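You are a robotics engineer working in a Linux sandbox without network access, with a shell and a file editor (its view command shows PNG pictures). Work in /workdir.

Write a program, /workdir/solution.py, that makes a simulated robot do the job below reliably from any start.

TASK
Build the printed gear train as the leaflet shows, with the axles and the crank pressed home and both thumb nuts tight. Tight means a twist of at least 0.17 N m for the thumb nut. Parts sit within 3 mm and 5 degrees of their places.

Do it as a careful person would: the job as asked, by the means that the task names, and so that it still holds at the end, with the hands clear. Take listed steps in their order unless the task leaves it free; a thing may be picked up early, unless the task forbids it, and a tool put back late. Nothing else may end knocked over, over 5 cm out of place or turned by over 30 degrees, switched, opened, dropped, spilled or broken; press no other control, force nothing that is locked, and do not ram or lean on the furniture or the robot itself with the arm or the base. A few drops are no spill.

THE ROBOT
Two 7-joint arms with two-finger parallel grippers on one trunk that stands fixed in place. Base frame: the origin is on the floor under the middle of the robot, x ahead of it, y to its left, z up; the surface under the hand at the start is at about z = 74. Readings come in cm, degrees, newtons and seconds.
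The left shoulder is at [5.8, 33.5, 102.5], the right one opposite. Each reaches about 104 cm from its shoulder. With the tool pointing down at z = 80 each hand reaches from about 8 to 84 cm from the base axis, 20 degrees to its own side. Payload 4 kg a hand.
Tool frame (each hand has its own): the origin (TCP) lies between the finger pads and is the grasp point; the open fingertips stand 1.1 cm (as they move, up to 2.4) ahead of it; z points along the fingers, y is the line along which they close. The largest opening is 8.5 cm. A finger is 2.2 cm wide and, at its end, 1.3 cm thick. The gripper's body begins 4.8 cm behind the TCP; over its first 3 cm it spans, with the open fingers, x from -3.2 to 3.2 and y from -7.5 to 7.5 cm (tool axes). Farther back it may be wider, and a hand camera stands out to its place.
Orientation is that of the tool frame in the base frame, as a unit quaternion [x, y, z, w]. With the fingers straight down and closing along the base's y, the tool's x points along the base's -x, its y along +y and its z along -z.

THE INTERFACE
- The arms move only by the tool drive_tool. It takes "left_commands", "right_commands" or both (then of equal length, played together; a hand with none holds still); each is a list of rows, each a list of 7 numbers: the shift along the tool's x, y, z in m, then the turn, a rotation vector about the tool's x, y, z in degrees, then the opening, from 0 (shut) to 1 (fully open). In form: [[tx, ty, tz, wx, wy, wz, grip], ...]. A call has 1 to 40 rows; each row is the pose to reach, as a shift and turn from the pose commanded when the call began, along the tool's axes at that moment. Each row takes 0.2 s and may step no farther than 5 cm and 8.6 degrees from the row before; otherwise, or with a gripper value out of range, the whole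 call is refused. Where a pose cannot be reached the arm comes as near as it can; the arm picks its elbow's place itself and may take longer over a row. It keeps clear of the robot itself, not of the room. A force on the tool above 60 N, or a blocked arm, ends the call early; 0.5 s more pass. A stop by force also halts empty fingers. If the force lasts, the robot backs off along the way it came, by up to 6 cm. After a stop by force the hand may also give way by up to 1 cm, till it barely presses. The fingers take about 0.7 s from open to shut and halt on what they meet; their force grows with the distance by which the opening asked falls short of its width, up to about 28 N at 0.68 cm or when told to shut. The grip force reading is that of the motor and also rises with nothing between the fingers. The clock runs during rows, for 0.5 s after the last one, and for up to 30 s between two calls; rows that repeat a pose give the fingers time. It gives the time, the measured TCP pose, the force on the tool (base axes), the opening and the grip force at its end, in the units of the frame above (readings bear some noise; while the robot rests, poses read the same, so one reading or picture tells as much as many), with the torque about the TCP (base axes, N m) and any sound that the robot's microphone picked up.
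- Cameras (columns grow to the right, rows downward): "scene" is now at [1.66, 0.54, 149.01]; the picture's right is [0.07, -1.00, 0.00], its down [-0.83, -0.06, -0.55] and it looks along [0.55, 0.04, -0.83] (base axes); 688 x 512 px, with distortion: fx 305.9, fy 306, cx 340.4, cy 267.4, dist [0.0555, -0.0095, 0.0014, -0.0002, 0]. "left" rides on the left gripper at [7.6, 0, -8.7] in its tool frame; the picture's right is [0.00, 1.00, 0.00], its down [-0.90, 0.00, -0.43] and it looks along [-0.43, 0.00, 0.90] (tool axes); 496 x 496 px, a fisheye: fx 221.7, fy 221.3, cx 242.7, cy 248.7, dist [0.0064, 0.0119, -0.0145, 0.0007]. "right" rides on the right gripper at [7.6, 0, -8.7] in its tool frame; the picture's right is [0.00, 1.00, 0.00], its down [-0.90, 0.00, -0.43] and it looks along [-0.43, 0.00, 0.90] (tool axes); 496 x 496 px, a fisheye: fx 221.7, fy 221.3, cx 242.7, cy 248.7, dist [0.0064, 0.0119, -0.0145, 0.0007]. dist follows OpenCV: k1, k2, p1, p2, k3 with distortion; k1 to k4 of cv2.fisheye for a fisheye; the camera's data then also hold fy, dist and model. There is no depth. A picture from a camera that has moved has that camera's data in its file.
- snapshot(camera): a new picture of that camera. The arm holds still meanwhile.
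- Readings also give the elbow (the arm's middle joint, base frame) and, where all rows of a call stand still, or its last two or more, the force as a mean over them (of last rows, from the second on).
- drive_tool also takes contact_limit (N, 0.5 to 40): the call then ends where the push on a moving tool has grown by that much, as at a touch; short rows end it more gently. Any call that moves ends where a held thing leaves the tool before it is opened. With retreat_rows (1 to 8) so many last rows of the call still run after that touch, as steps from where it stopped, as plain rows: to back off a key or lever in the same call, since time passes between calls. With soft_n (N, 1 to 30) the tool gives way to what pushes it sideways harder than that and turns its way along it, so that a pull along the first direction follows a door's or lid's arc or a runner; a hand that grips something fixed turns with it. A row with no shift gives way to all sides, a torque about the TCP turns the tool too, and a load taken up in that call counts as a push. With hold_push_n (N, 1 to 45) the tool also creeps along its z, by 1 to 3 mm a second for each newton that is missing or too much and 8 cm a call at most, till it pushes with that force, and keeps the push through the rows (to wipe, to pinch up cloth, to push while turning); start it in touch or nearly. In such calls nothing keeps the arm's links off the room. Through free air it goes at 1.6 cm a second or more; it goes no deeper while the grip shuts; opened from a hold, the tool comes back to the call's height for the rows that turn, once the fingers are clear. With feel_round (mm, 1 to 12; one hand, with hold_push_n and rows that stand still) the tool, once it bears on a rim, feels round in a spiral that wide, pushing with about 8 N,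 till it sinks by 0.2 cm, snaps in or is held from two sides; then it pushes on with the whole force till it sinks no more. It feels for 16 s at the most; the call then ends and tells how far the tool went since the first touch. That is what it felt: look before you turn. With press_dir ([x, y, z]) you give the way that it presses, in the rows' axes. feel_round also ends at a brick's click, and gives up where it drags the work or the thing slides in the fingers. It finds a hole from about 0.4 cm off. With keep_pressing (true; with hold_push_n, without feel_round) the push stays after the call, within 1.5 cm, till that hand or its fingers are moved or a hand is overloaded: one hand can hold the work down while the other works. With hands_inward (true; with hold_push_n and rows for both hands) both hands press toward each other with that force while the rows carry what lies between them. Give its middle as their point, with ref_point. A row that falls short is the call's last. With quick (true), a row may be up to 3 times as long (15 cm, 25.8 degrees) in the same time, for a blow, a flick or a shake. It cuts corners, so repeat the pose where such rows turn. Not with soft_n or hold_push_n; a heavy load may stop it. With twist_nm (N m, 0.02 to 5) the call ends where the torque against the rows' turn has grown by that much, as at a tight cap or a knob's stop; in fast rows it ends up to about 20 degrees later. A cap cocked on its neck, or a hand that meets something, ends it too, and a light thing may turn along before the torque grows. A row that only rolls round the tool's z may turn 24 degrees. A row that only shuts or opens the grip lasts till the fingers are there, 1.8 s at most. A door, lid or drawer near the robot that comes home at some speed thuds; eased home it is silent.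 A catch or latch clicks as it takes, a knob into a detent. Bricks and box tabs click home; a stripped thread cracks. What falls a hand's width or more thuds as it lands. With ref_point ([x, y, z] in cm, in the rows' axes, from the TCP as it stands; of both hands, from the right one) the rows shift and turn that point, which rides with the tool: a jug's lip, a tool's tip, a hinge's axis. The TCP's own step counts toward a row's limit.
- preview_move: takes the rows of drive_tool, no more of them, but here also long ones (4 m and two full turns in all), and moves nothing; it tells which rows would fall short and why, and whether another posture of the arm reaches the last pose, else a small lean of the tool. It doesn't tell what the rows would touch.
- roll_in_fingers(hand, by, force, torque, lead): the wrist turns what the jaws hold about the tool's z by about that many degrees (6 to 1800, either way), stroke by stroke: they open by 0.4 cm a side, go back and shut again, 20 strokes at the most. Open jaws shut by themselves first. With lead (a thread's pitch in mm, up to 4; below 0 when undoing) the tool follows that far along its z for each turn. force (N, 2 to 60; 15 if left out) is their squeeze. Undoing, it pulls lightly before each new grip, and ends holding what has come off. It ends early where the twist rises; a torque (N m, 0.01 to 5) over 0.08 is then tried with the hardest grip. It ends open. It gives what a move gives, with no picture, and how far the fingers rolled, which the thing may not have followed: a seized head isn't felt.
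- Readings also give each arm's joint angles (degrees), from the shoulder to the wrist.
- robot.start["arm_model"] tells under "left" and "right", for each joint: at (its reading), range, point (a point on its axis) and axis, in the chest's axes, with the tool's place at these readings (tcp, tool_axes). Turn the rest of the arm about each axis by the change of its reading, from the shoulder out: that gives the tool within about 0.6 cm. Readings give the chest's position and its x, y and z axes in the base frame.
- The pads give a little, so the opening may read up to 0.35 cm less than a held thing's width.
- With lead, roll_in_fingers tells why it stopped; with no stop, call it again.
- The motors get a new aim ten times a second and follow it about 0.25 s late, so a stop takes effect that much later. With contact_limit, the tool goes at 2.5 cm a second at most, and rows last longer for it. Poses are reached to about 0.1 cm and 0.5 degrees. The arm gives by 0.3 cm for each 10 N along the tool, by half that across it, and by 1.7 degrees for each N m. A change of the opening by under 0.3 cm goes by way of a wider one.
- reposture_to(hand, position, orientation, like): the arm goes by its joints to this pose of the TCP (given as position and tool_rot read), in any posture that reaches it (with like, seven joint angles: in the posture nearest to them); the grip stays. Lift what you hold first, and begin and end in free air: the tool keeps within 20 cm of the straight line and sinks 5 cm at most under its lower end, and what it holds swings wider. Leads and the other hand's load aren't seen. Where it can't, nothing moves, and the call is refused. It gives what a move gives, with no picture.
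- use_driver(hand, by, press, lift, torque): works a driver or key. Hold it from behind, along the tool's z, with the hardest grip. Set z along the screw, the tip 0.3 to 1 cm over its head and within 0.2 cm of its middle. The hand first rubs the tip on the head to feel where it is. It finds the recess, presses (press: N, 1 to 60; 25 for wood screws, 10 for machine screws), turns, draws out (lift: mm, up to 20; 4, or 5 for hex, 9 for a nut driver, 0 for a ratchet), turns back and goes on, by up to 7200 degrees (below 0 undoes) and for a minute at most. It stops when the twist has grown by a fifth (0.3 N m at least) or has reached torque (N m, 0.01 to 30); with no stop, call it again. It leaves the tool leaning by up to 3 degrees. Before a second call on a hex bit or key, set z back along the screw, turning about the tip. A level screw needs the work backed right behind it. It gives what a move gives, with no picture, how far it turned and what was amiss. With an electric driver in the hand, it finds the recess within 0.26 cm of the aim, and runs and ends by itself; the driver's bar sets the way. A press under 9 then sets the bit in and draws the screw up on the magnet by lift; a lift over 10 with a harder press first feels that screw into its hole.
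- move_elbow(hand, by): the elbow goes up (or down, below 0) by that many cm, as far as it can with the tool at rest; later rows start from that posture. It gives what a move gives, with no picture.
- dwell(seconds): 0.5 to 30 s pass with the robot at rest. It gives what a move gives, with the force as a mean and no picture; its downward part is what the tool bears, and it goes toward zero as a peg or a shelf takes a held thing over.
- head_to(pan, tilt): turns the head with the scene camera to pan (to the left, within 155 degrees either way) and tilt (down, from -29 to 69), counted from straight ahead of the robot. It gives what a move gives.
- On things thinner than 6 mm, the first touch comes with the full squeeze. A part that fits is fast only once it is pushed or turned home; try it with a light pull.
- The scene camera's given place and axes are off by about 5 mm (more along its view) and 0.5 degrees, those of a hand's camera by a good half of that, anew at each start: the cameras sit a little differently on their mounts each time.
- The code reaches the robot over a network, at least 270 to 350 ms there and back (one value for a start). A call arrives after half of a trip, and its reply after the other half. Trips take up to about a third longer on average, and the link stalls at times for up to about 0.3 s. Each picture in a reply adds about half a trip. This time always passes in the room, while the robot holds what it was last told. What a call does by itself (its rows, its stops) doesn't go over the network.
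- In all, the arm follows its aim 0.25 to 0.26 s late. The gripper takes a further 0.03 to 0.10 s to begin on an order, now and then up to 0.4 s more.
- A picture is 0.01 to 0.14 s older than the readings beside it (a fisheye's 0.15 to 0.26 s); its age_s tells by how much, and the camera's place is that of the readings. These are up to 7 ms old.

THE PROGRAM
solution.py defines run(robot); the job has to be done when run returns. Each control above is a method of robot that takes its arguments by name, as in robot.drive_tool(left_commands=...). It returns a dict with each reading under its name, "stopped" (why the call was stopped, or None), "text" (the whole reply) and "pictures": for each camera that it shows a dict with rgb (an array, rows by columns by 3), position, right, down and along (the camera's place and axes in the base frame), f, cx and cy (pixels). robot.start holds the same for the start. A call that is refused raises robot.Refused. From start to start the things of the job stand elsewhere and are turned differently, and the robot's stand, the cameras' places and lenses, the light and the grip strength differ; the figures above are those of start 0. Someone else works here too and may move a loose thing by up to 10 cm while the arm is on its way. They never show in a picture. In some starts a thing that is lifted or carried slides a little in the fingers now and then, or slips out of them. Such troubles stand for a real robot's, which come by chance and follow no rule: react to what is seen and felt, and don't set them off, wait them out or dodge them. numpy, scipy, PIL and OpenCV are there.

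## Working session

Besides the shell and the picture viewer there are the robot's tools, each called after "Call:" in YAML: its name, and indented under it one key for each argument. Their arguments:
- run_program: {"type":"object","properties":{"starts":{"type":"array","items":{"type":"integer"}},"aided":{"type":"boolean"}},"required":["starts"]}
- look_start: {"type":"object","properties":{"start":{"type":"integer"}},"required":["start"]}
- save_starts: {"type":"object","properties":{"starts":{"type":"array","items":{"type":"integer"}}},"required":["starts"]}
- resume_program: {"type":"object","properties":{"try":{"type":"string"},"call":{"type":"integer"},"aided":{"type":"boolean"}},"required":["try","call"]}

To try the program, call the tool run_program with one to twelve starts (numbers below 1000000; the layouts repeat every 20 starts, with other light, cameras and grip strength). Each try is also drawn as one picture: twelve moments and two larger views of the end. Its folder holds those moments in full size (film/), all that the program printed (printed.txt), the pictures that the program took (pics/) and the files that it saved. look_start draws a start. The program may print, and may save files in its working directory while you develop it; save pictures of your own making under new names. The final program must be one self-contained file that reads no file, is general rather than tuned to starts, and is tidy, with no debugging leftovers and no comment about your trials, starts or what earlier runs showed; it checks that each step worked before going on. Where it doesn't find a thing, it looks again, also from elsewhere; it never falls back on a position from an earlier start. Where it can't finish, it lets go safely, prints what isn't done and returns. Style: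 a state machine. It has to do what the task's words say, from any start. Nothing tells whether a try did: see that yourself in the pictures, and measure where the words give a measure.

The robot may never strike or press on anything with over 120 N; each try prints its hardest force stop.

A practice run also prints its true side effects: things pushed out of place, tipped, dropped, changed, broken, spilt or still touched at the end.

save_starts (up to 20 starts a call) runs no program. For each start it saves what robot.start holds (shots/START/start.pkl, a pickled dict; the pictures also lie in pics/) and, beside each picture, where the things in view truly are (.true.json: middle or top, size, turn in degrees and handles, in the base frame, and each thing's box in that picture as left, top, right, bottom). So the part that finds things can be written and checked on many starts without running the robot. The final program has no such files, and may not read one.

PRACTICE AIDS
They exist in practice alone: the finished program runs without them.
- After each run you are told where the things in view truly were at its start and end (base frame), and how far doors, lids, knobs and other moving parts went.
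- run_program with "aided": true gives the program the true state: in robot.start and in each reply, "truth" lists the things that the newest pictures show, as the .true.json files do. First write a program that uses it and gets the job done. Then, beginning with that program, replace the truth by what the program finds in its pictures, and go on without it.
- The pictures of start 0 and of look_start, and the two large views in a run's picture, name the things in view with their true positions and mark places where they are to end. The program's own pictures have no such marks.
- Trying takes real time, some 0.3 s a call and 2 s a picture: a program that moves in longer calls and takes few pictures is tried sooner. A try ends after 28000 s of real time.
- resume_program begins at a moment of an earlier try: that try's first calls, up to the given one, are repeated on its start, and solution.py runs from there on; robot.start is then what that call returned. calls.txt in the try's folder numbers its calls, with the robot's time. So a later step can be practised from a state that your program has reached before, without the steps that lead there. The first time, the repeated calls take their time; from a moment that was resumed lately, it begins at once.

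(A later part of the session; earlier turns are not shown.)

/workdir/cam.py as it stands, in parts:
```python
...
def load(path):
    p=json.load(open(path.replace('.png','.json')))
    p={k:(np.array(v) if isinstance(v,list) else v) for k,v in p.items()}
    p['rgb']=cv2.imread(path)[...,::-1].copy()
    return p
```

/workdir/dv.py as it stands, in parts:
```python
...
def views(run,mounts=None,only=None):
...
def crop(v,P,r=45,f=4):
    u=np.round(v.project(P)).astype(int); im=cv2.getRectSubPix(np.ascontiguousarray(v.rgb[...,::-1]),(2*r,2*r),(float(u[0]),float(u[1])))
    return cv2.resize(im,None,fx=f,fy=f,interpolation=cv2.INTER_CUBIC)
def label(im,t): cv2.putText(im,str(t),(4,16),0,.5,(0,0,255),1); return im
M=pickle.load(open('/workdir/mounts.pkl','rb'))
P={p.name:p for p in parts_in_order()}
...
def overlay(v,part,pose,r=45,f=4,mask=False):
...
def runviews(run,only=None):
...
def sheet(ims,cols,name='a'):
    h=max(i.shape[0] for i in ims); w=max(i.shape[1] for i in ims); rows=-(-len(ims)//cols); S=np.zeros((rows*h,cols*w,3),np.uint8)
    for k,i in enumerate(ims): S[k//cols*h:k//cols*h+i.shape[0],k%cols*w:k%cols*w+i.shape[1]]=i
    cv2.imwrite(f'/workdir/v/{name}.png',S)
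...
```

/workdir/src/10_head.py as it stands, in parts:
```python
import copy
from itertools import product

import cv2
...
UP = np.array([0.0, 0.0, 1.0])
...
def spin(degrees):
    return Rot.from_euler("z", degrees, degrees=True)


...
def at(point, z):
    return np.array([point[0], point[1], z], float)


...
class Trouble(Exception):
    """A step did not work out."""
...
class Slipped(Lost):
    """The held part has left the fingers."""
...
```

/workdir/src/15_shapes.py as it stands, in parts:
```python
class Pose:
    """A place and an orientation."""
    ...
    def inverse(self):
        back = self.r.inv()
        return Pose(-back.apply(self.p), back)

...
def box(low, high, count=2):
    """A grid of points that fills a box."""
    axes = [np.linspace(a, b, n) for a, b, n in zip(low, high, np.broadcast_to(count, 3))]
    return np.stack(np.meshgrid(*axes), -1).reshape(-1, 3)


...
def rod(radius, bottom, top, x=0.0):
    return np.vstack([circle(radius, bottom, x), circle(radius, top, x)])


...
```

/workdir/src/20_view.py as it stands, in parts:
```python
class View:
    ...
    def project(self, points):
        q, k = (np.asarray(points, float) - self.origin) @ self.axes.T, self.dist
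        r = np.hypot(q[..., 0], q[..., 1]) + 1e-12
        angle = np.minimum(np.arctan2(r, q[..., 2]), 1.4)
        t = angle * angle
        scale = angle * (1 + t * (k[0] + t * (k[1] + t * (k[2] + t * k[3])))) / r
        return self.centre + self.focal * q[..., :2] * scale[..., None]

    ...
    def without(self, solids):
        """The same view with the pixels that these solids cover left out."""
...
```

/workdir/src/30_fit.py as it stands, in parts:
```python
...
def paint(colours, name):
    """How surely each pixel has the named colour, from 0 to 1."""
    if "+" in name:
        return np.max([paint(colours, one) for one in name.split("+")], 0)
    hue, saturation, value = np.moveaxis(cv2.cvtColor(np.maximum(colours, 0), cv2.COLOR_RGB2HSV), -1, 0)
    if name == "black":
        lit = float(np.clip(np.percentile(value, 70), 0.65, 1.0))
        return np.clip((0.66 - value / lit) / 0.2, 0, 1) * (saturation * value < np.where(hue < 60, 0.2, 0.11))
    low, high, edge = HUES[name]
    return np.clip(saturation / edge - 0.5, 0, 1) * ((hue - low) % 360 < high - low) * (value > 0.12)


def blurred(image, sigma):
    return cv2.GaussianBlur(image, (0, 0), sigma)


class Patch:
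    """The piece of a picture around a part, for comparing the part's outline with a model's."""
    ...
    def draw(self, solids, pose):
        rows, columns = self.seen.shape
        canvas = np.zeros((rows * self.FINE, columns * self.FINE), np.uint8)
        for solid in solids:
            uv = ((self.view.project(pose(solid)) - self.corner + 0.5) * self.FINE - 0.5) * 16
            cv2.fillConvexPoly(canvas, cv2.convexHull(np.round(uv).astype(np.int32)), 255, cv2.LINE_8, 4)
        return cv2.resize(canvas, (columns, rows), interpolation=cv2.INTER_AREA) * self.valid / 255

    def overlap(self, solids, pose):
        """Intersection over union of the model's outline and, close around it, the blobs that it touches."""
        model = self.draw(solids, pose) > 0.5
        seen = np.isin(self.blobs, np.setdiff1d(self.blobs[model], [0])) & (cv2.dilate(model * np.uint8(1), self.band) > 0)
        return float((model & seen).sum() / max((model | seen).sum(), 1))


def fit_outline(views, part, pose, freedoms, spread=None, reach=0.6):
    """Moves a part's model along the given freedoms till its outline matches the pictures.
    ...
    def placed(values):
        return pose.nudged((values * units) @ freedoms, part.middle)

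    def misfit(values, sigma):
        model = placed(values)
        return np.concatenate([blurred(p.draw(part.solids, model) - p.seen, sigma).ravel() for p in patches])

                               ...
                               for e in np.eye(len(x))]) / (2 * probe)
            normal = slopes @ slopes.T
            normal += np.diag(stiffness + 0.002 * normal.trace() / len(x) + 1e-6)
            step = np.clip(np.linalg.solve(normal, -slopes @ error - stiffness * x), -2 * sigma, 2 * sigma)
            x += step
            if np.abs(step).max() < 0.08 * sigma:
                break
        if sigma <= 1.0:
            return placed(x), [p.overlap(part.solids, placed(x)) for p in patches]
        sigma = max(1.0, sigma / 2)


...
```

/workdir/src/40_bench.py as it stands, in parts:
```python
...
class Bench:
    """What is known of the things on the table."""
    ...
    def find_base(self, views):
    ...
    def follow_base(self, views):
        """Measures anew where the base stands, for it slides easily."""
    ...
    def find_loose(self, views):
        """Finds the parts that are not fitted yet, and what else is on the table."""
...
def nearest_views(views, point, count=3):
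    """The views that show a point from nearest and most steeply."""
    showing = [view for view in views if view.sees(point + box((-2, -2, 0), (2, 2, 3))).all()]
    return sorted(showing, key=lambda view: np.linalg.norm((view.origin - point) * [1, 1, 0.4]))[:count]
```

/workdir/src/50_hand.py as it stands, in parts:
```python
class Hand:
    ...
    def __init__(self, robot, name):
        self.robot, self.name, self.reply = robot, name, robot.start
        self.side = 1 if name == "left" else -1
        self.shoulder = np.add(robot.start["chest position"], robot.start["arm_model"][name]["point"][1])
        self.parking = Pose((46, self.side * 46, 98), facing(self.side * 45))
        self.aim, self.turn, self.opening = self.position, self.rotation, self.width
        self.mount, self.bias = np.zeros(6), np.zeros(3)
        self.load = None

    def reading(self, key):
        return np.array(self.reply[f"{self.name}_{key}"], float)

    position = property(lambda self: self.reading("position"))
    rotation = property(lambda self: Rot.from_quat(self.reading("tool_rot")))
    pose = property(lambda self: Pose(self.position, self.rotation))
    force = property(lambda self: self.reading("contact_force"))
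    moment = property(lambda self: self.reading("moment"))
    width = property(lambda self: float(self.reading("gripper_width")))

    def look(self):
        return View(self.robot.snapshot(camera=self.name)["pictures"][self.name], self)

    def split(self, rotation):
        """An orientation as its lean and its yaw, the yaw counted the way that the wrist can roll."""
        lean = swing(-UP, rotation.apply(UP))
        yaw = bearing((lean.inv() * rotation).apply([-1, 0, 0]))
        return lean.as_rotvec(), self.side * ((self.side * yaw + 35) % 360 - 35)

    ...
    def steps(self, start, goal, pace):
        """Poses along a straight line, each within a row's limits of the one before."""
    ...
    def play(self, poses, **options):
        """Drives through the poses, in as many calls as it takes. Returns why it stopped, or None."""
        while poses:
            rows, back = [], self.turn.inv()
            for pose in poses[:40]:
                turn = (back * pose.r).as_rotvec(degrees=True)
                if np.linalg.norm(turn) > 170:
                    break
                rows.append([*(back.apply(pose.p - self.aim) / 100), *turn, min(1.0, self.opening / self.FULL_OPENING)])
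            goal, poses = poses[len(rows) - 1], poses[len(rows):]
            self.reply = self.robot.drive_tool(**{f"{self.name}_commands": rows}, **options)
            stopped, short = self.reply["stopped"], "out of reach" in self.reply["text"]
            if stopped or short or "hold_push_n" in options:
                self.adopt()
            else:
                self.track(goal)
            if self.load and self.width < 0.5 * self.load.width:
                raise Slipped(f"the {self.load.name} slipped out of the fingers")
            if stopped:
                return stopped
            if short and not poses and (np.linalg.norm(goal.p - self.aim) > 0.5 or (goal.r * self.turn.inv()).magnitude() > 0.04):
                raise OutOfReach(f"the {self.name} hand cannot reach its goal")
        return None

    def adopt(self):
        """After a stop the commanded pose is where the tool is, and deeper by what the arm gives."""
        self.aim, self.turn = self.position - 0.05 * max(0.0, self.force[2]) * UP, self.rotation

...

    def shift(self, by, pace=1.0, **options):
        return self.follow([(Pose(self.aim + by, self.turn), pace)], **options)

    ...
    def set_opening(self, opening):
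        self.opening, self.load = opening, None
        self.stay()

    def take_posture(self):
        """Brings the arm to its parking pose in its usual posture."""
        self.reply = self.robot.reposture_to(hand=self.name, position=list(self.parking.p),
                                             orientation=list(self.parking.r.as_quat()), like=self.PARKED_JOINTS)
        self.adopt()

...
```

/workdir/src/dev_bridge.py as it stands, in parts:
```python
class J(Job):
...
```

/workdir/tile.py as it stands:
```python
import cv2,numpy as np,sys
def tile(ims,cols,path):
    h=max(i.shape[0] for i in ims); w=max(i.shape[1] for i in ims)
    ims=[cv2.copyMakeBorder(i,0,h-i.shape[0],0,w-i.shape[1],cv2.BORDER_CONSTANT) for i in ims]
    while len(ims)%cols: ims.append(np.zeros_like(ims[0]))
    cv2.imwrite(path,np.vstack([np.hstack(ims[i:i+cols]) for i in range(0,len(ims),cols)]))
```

```bash
cd /workdir && cat src/exp_carry.py | sed -n 20,65p | cut -c1-200; grep -l "left the tool" runs/01[0-3]*/log.txt; for f in $(grep -l "left the tool" runs/01[0-3]*/log.txt); do echo "## $f"; grep -B4 -A3 "left the tool" $f | cut -c1-200 | sed -E 's/  +/ /g; s/ q \[[^]]*\]//'; done
```

```text
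                try: a.travel(p,r,86); look(a,'calib')
                except OutOfReach: print('calib reach',a.name,yaw,pitch)
            else: log('skip',a.name,yaw,pitch)
        a.travel([43,s*32,100],facing(s*15,15),90)
    bridge=[t for t in T if t['name']=='gear bridge'][0]['centre']
    things=[t for t in T if 'base' not in t['name'] and t['tilt']<3 and t['centre'][0]<=bridge[0]]
    ax=[t for t in things if 'axle' in t['name']]
    things=[t for t in things if 'axle' not in t['name']]+ax[:2]
    G={'pillar':(75.8,1.6),'pinion':(77.8,1.4),'spacer':(74.15,1.6),'double':(75.0,2.9),'output':(74.15,5.4),'gear bridge':(75,2.2),'axle':(78.3,.8),'nut':(74.15,2.3)}
    out=[]
    for a in H:
        s=a.side
        for t in [t for t in things if (t['centre'][1]>=0)==(s>0)]:
            k=[k for k in G if k in t['name']]
            if not k: continue
            k=k[-1] if 'pillar' not in k else 'pillar'; zt,w=G[k]; c=np.array(t['centre'])
            mid=abs(c[1]-base[1])<19 and k not in('axle','gear bridge')
            r=facing(s*(12 if mid else 90)) if k!='gear bridge' else facing(s*90+wrap(t['yaw']+90))
            if mid and abs(c[0]-base[0])<7.5: continue
            if not(a.reaches(at(c,88),r) and a.reaches(cam(c,86,r),r) and a.reaches(at(c,77),r)): log('skip',k); continue
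            try:
                a.opening=w+1.4; a.travel(cam(c,86,r),r,86); look(a,'top '+k); u=near(t,c); m=''
                if u and np.linalg.norm(u['centre']-c)>.15: m+=f" moved1 {np.array(u['centre'])-c}"; c=np.array(u['centre'])
                a.travel(at(c,max(t['foot_top_z'][1]+3.4,83)),r,86); look(a,'over '+k); u=near(t,c)
                if u and np.linalg.norm(u['centre']-c)>.15: out.append(k+m+f" moved2 {np.array(u['centre'])-c}"); continue
                g=at(c,zt+tip_length(w))
                if a.move(g,pace=0.5,rest=1,contact_limit=5): out.append(k+' bump'); continue
                a.set_opening(0); look(a,'grip '+k); u=near(t,c)
                def rel():
                    u=near(t,a.position)
                    return np.r_[a.rotation.inv().apply(u['centre']-a.position),u['tilt']] if u else np.full(4,np.nan)
                r0=rel(); z=a.aim[2]+83.2-74; D=[]
                a.travel(at(c,z),r,z); look(a,'lift '+k); D.append(rel()-r0)
                r2=facing(s*90); a.travel(at(base+[0,s*7,0],z),r2,z); look(a,'carry '+k); D.append(rel()-r0)
                a.travel(at(c,z),r,z); look(a,'back '+k); D.append(rel()-r0)
                log('slide',k,*D)
                if np.nanmax(np.abs(D)*[1,1,1,.1])>.14: m+=' slide '+' '.join(str(d) for d in D)
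                if k=='axle' or k=='gear bridge': a.move(g+[0,0,2],pace=2,rest=2); st=a.move(g-[0,0,.1],pace=.3,contact_limit=3)
                else: a.move(g+[0,0,1.5],pace=2,rest=1); a.move(g-[0,0,.1],pace=.3,contact_limit=3)
                if k=='axle' and a.position[2]>g[2]+.4: a.move(rest=3,hold_push_n=6,feel_round=4)
                a.set_opening(w+1.2); a.travel(at(a.aim,86),r,86)
                out.append(k+m)
            except Trouble as e:
                look(a,'trouble '+k); u=near(t,a.position); out.append(f"{k} TROUBLE {str(e)[:150]} at {a.position} -> {u and (u['centre'],u['tilt'])}"); a.opening=5
        a.travel([43,s*32,100],facing(s*15,15),90)
    print(' | '.join(out))
runs/011_start21/log.txt
runs/011_start24/log.txt
runs/011_start27/log.txt
## runs/011_start21/log.txt
 104.0 l 2 [45.13 30.5 76.25] F [0. 1. 0.9] w 5.41 q7 16.8 
 104.0 snap 23 left grip output
 107.3 l 9 [44.94 30.65 85.42] F [ 0.4 0.5 -0.6] w 5.41 q7 21.3 
 107.3 snap 24 left lift output
 109.3 l 7 [41.07 23.8 85.24] F [ 0.5 -1.1 1.7] w 0.0 q7 7.7 stopped in row 4 (left hand): the held thing left the tool; the commanded pose is now the measured one 
 109.3 snap 25 left trouble output
 112.5 l 9 [53.84 13.34 86.08] F [ 0.1 -0.5 0.6] w 3.61 q7 22.9 
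 112.5 snap 26 left top gear bridge
--
 171.2 snap 39 left over axle
 174.0 l 7 {'contact_limit': 5} [48.6 15.58 80.66] F [-0.3 0.1 -1.2] w 2.14 q7 10.0 
 175.6 l 2 [48.6 15.58 80.68] F [ 0.5 0.2 -1.1] w 0.81 q7 10.4 
 175.6 snap 40 left grip axle
 178.7 l 9 [48.58 15.6 90.01] F [ 0.5 -0.2 -0.5] w 0.0 q7 14.9 stopped in row 9 (left hand): the held thing left the tool; the commanded pose is now the measured one 
 178.7 snap 41 left trouble axle
 182.7 l 13 [42.93 32.08 99.85] F [-0.5 0.1 -0.5] w 4.98 q7 90.2 
 186.2 r 13 [ 31.9 -24. 86.02] F [ 0.9 -0.4 -0.8] w 3.01 q7 68.9 
## runs/011_start24/log.txt
 260.2 r 9 [ 35.39 -11.08 86.76] F [-0.4 -0.2 0.5] w 2.97 q7 50.0 
 260.2 snap 56 right lift double
 263.1 r 8 [36.48 11.92 86.86] F [ 0.1 0.2 -0.6] w 2.97 q7 31.0 
 263.1 snap 57 right carry double
 265.5 r 8 [35.79 -4.47 86.53] F [-0.1 0.9 0.2] w 0.01 q7 42.1 stopped in row 6 (right hand): the held thing left the tool; the commanded pose is now the measured one 
 265.5 snap 58 right trouble double
 267.6 r 4 [29.82 -7.79 86.13] F [ 0.7 -0.5 0.1] w 3.0 q7 38.1 
 267.6 snap 59 right top spacer
## runs/011_start27/log.txt
 285.5 snap 61 right over double
 289.6 r 13 {'contact_limit': 5} [ 42.95 -20.08 77.26] F [-0.3 0.1 -0.5] w 4.28 q7 70.9 
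 291.2 r 2 [ 42.96 -20.08 77.29] F [ 1.3 0.2 -1. ] w 2.96 q7 70.9 
 291.2 snap 62 right grip double
 294.0 r 9 [ 42.88 -20.13 86.69] F [-1.5 0.1 -0.9] w 0.0 q7 71.3 stopped in row 7 (right hand): the held thing left the tool; the commanded pose is now the measured one 
 294.0 snap 63 right trouble double
 296.6 r 6 [ 54.57 -32.88 85.88] F [0.2 0.7 0.3] w 4.3 q7 90.4 
 296.6 snap 64 right top double
```

```bash
cd /workdir && cat > t10.py <<'EOF'
from dv import *
V=runviews('014'); 
part=P['crank']
def model(p):
    r,h,a0,a1,w,L,hx,hr,ht=p
    return [rod(r,0,h),box((0,-w,a0),(L,w,a1)),rod(hr,a1,ht,hx)]
vs=[V[i] for i in (65,66,67,68,69,70)]
from scipy.optimize import minimize
pose=Pose([64.47,-24.13,74],spin(10.9))
pr=[Patch(v,'red',pose(part.points),1.0) for v in vs]; pb=[Patch(v,'red+black',pose(part.points),1.0) for v in vs]
def f(x):
    po=Pose([x[0],x[1],74],spin(x[2]*10)); s=model(x[3:])
    return np.concatenate([blurred(p.draw(s,po)-p.seen,1.2).ravel() for p in pb])
x=np.array([64.47,-24.13,1.09,1.2,1.7,.9,1.6,.68,3.5,3.05,.45,3.8])
for it in range(12):
    e=f(x); J=np.array([(f(x+.04*d)-f(x-.04*d))/.08 for d in np.eye(len(x))]); x=x+np.clip(np.linalg.solve(J@J.T+3*np.eye(len(x)),-J@e),-.1,.1)
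print(x,(e**2).sum())
part.solids=model(x[3:]); po=Pose([x[0],x[1],74],spin(x[2]*10))
ims=[overlay(v,part,po,51,3) for v in vs[:4]]
V2=runviews('015_start0'); vv=[v for v in V2 if v.tag.startswith(('find bridge','find axle 5','find pillar 2'))]
B=Bench(); B.rack=Pose([64.14,3.57,74],spin(-90.8))
for v in vv:
    im=cv2.resize(np.ascontiguousarray(v.rgb[...,::-1]),None,fx=2,fy=2,interpolation=cv2.INTER_CUBIC)
    for s in B.RACK: cv2.polylines(im,[cv2.convexHull(np.round(v.project(B.rack(s))*2+.5).astype(np.int32))],True,(255,0,255),1,cv2.LINE_AA)
    ims.append(im)
top=np.hstack(ims[:4]); bot=np.hstack([i[0:760,190:802] for i in ims[4:][::2][:2]])
cv2.imwrite('v/a.png',np.vstack([top,bot])); print([v.tag for v in vv])
EOF
python3 t10.py
```

```text
[ 64.51 -24.06   1.08   1.19   1.75   0.15   1.73   0.67   3.47   2.98   0.44   3.58] 126.225174
['find axle 5', 'find pillar 2', 'find bridge', 'find bridge']
```

View /workdir/v/a.png

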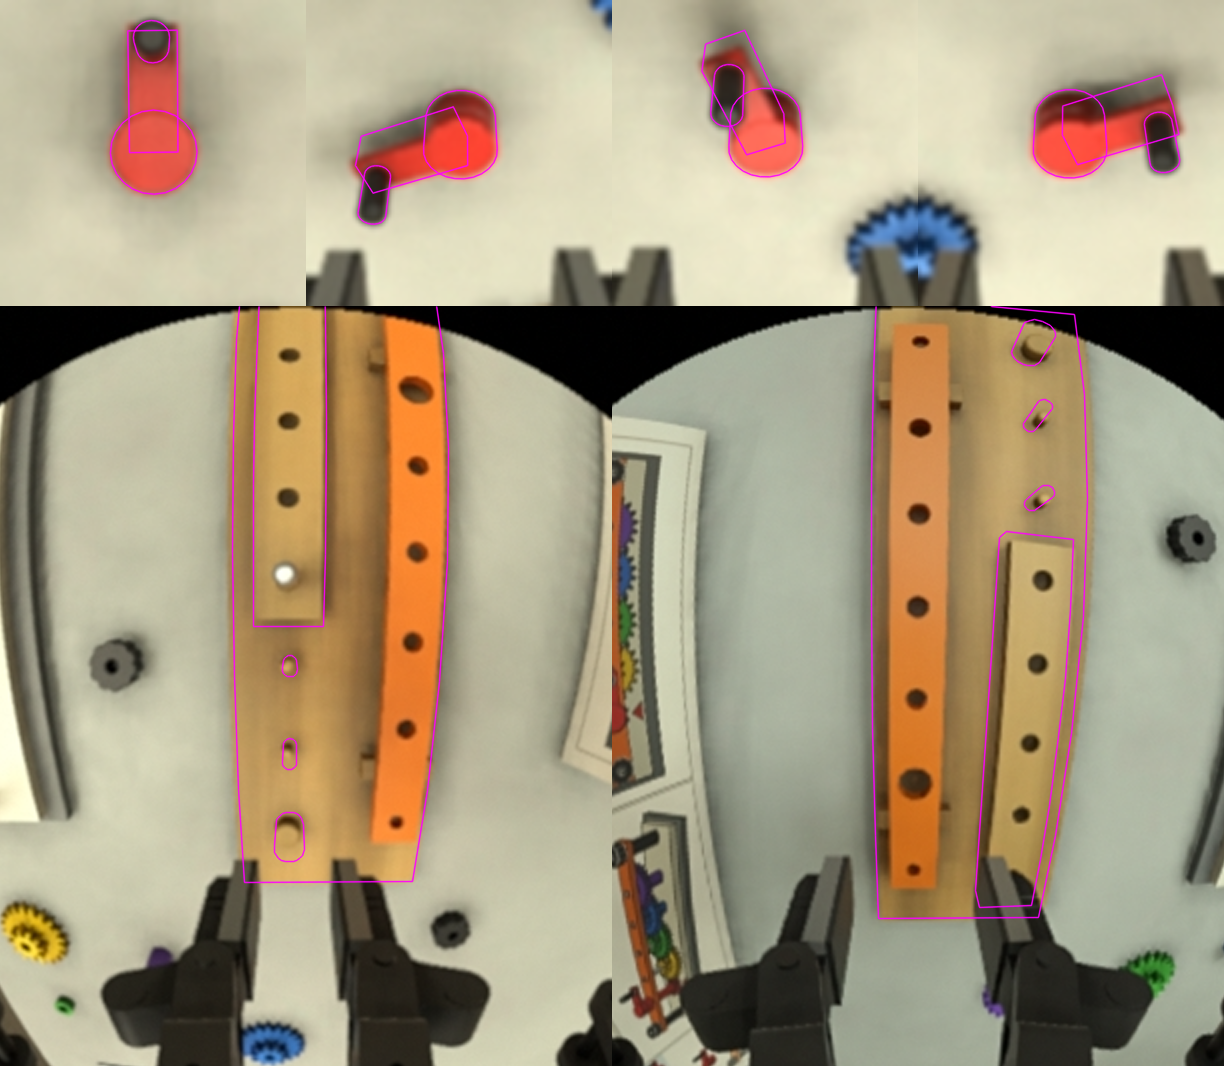

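```bash
cd /workdir && cat > t10.py <<'EOF'
from dv import *
V=runviews('014'); 
part=P['crank']
def model(p):
    r,h,a0,a1,w,L=p
    return [rod(r,0,h),box((0,-w,a0),(L,w,a1))]
vs=[V[i] for i in (65,66,67,68,69,70)]
pose=Pose([64.47,-24.13,74],spin(10.9))
vs=[v.without([pose(rod(.4,1.7,3.6,3.0))]) for v in vs]
pb=[Patch(v,'red',pose(part.points),1.0) for v in vs]
def f(x):
    po=Pose([x[0],x[1],74],spin(x[2]*10)); s=model(x[3:])
    return np.concatenate([blurred(p.draw(s,po)-p.seen,1.2).ravel() for p in pb])
x=np.array([64.47,-24.13,1.09,1.2,1.7,.9,1.6,.68,3.5])
for it in range(12):
    e=f(x); J=np.array([(f(x+.04*d)-f(x-.04*d))/.08 for d in np.eye(len(x))]); x=x+np.clip(np.linalg.solve(J@J.T+3*np.eye(len(x)),-J@e),-.1,.1)
print(x,(e**2).sum())
part.solids=model(x[3:]); part.colour='red'
po,o=fit_outline([V[80]],part,Pose([42.7,11.55,80.8],spin(-90)),[Z]); print('seated',po.p,o)
ims=[]
for run in ['010_start8']+['011_start%d'%s for s in(23,31,34,39,38,21,24)]:
    W=views(run,M[run],lambda i,p:p['tag'] in('survey','calib')); W=[v for v in W if v]
    B=Bench(); B.find_base(W); B.follow_base(W); B.find_loose(W); c=B.parts[-1]
    print(run,c.pose.p,round(c.pose.yaw),'in rack',B.rack.inverse()(c.pose.p),'bridge',B.rack.p)
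    for v in nearest_views(W,c.pose.p,2): ims.append(label(crop(v,c.pose.p,52,3),run))
sheet(ims,4)
EOF
python3 t10.py
```

```text
[ 64.48 -24.07   1.07   1.17   1.77   1.28   1.67   0.7    3.61] 26.618923
seated [42.7  11.55 80.95] [0.9104320337197049]
010_start8 [55.01  3.92 74.  ] -126 in rack [-10.97  -8.91   0.  ] bridge [63.91 -7.06 74.  ]
011_start23 [ 47.45 -27.32  74.  ] 149 in rack [38.21 -6.5   0.  ] bridge [54.47 10.8  74.  ]
011_start31 [45.16  0.25 74.  ] -92 in rack [-7.28 -8.73  0.  ] bridge [53.89 -7.04 74.  ]
011_start34 [57.27 -6.13 74.  ] -149 in rack [ 9.13 -6.6   0.  ] bridge [63.87  2.99 74.  ]
011_start39 [42.56 -3.76 74.  ] -139 in rack [  8.86 -27.96   0.  ] bridge [71.22  2.45 74.  ]
011_start38 [ 76.77 -27.36  74.  ] 52 in rack [25.36 12.85  0.  ] bridge [63.91 -2.01 74.  ]
011_start21 [ 54.14 -31.32  74.  ] -114 in rack [36.93  3.61  0.  ] bridge [53.01  5.76 74.  ]
011_start24 [ 51.36 -12.14  74.  ] 178 in rack [20.81 -3.24  0.  ] bridge [54.46  8.7  74.  ]
```

View /workdir/v/a.png

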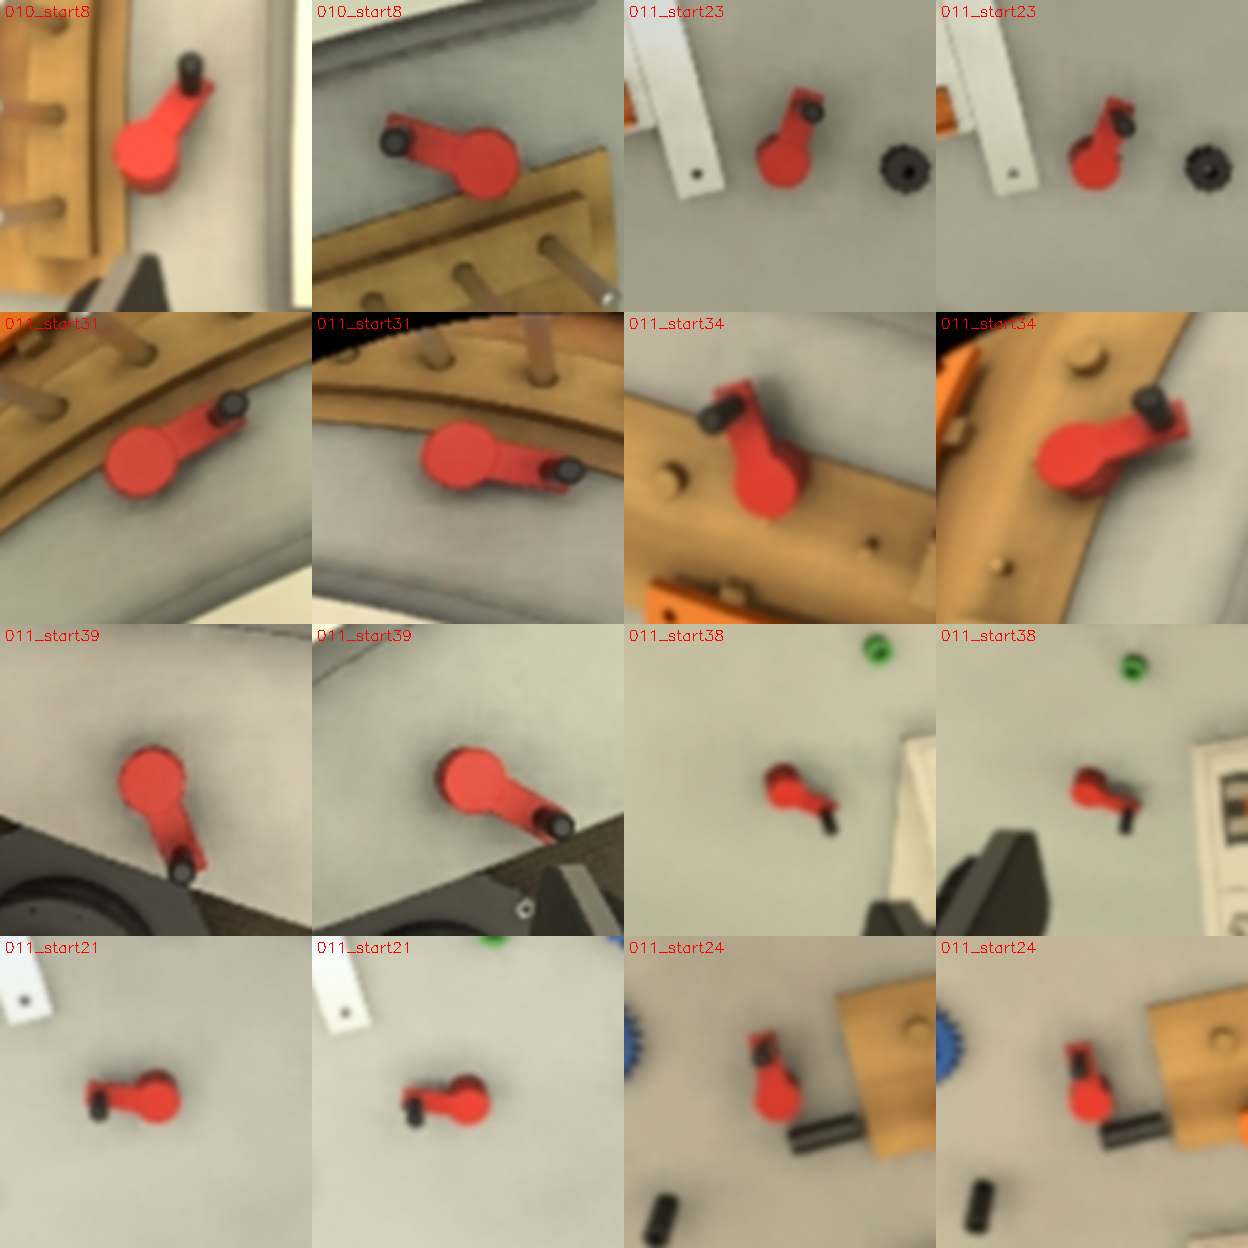

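```bash
cd /workdir && cp -r src /tmp/src_backup1 && cat > src/25_parts.py <<'EOF'


TABLE = 74.0
PLATE, AXLE_TOP, STUD_TOP = 1.95, 6.75, 7.9
AXLE_X = [(i - 2) * 3.75 for i in range(5)]
STUD_X = [-12.0, 12.0]


class Hold(NamedTuple):
    """Where the fingers can hold a part: their tips `height` above its underside and at `x` along it."""

    width: float
    height: float
    x: float = 0.0
    for_fitting: bool = True


class Part:
    """A part, modelled about the middle of its underside, with its seat on the base and its present pose.

    It goes down on (or, an axle, into) something whose top is `entry` above the table."""

    def __init__(self, kind, name, colour, painted, holds, x, z, entry, unpainted=()):
        self.kind, self.name, self.colour, self.holds, self.entry = kind, name, colour, holds, entry
        self.painted, self.solids = painted, [*painted, *unpainted]
        self.seat = Pose([x, 0, z])
        self.points = np.vstack(self.solids)
        self.middle = UP * self.points[:, 2].max() / 2
        self.radius = float(np.linalg.norm(self.points - self.middle, axis=1).max())
        self.round = kind not in ("bridge", "crank")
        self.reversible = kind in ("axle", "spacer", "pillar", "nut")
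        self.pose, self.fitted, self.failures = None, False, 0

    def resting(self, xy, rotation):
        """The pose in which it rests on the table, turned this way, with its middle over xy."""
        pose = Pose(at(xy, 0) - at(rotation.apply(self.middle), 0), rotation)
        return Pose(pose.p + UP * (TABLE - pose(self.points)[:, 2].min()), rotation)


def parts_in_order():
    """The parts in the leaflet's order."""
    def tube(kind, name, colour, height, grip, x, entry):
        return Part(kind, name, colour, [rod(0.8, 0, height)], [Hold(1.6, grip)], x, PLATE, entry)

    def double_gear(colour, i):
        return Part("gear", f"{colour} gear", colour, [rod(2.52, 0, 0.8), rod(1.3, 0.8, 1.8)],
                    [Hold(2.92, 1.0), Hold(5.4, 0.15, for_fitting=False)], AXLE_X[i], PLATE + 0.9 * (i - 1), AXLE_TOP)

    return [
        *(Part("axle", f"axle {i + 1}", "steel", [rod(0.4, 0, 5.8)], [Hold(0.8, 1.5)], x, 0.95, PLATE)
          for i, x in enumerate(AXLE_X)),
        tube("spacer", "green spacer", "green", 0.9, 0.15, AXLE_X[2], AXLE_TOP),
        tube("spacer", "blue spacer", "blue", 1.8, 0.4, AXLE_X[3], AXLE_TOP),
        tube("spacer", "purple spacer", "purple", 2.7, 0.8, AXLE_X[4], AXLE_TOP),
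        Part("pinion", "pinion", "red", [rod(1.3, 0, 0.9), rod(0.7, 0, 6.0)], [Hold(1.41, 2.6)],
             AXLE_X[0], PLATE, AXLE_TOP),
        double_gear("yellow", 1), double_gear("green", 2), double_gear("blue", 3),
        Part("gear", "output gear", "purple", [rod(2.52, 0, 0.8), rod(0.9, 0.8, 1.0)], [Hold(5.4, 0.15)],
             AXLE_X[4], PLATE + 2.7, AXLE_TOP),
        *(tube("pillar", f"pillar {i + 1}", "black", 3.8, 1.5, x, STUD_TOP) for i, x in enumerate(STUD_X)),
        Part("bridge", "bridge", "orange", [box((-13.1, -1.1, 0), (13.1, 1.1, 0.8), (14, 2, 2))],
             [Hold(2.2, -0.15, x) for x in (0.0, -1.9, 1.9)], 0.0, PLATE + 3.8, STUD_TOP),
        *(Part("nut", f"thumb nut {i + 1}", "black", [rod(1.14, 0, 1.2)], [Hold(2.35, 0.25)], x, PLATE + 4.6, STUD_TOP)
          for i, x in enumerate(STUD_X)),
        Part("crank", "crank", "red", [rod(1.18, 0, 1.75), box((0, -0.7, 1.3), (3.6, 0.7, 1.7))],
             [Hold(2.4, 0.3), Hold(0.85, 2.1, 3.0, for_fitting=False)], AXLE_X[0], PLATE + 4.9, PLATE + 6.0,
             unpainted=[rod(0.42, 1.7, 3.7, 3.0)])]
EOF
python3 - <<'EOF'
s=open('src/10_head.py').read()
s=s.replace("from itertools import product\n","from itertools import permutations, product\nfrom typing import NamedTuple\n")
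open('src/10_head.py','w').write(s)
s=open('src/30_fit.py').read()
s=s.replace('''    if "+" in name:
        return np.max([paint(colours, one) for one in name.split("+")], 0)
''','')
s=s.replace("p.draw(part.solids, model)","p.draw(part.painted, model)").replace("p.overlap(part.solids, placed(x))","p.overlap(part.painted, placed(x))")
open('src/30_fit.py','w').write(s)
s=open('src/50_hand.py').read()
s=s.replace('''        self.load = None

''','''        self.holding = False

''')
s=s.replace('''            if self.load and self.width < 0.5 * self.load.width:
                raise Slipped(f"the {self.load.name} slipped out of the fingers")
''','''            if self.holding and self.width < 0.3:
                self.holding = False
                raise Slipped(f"a part slipped out of the {self.name} hand")
''')
s=s.replace("self.opening, self.load = opening, None","self.opening, self.holding = opening, False")
s=s.replace('''    def shift(self''','''    def glide(self, waypoints, pace):
        """Goes through the waypoints without resting at any."""
        poses = [Pose(self.aim, self.turn)]
        for goal in waypoints:
            if np.linalg.norm(goal.p - poses[-1].p) > 0.05 or (goal.r * poses[-1].r.inv()).magnitude() > 0.005:
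                poses += self.steps(poses[-1], goal, pace)
        stopped = self.play(poses[1:] + waypoints[-1:])
        if stopped:
            raise Trouble(f"the {self.name} hand was stopped on its way: {stopped}")

    def shift(self''')
s=s.replace('''    def take_posture(self):''','''    def roll(self, by, torque):
        """Screws on what is between the fingers. Returns why that ended early, or None."""
        self.reply = self.robot.roll_in_fingers(hand=self.name, by=by, torque=torque, lead=1.0)
        self.opening, self.holding = self.width, False
        self.adopt()
        return self.reply["stopped"]

    def take_posture(self):''')
s=s.replace('''    width = property''','''    snapped = property(lambda self: "snap" in self.reply["text"])
    width = property''')
open('src/50_hand.py','w').write(s)
EOF
grep -n "joints allow" runs/014_start0/calls.txt | head -2; grep -h "reposture" runs/015_start0/log.txt | head -3 | cut -c1-200; python3 - <<'EOF'
import pickle
s=pickle.load(open('/workdir/shots/0/start.pkl','rb'))
print({k:s['arm_model'][k]['range'] for k in ('left','right')}); print(s['text'][:50], 'snap' in s['text'])
EOF
```

```text
   2.3   l reposture_to  [46.02 46.04 97.97] F [ 0.3  0.5 -0.8] M [0.02 0.04 0.01] w 8.53 q [-50  26 -47  95  20  68 133]  
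   5.7   r reposture_to  [ 46.   -46.04  97.98] F [-0.7 -0.7 -0.6] M [ 0.01  0.01 -0.01] w 8.52 q [-50  25 -46  95  19  68 134]  
{'left': [[-175.0, 175.0], [-126.0, 126.0], [-175.0, 175.0], [2.0, 145.0], [-175.0, 175.0], [-117.0, 117.0], [-175.0, 175.0]], 'right': [[-175.0, 175.0], [-126.0, 126.0], [-175.0, 175.0], [2.0, 145.0], [-175.0, 175.0], [-117.0, 117.0], [-175.0, 175.0]]}
time_s: 0.0
left_position: [48.14, 25.21, 100.0]
l False
```

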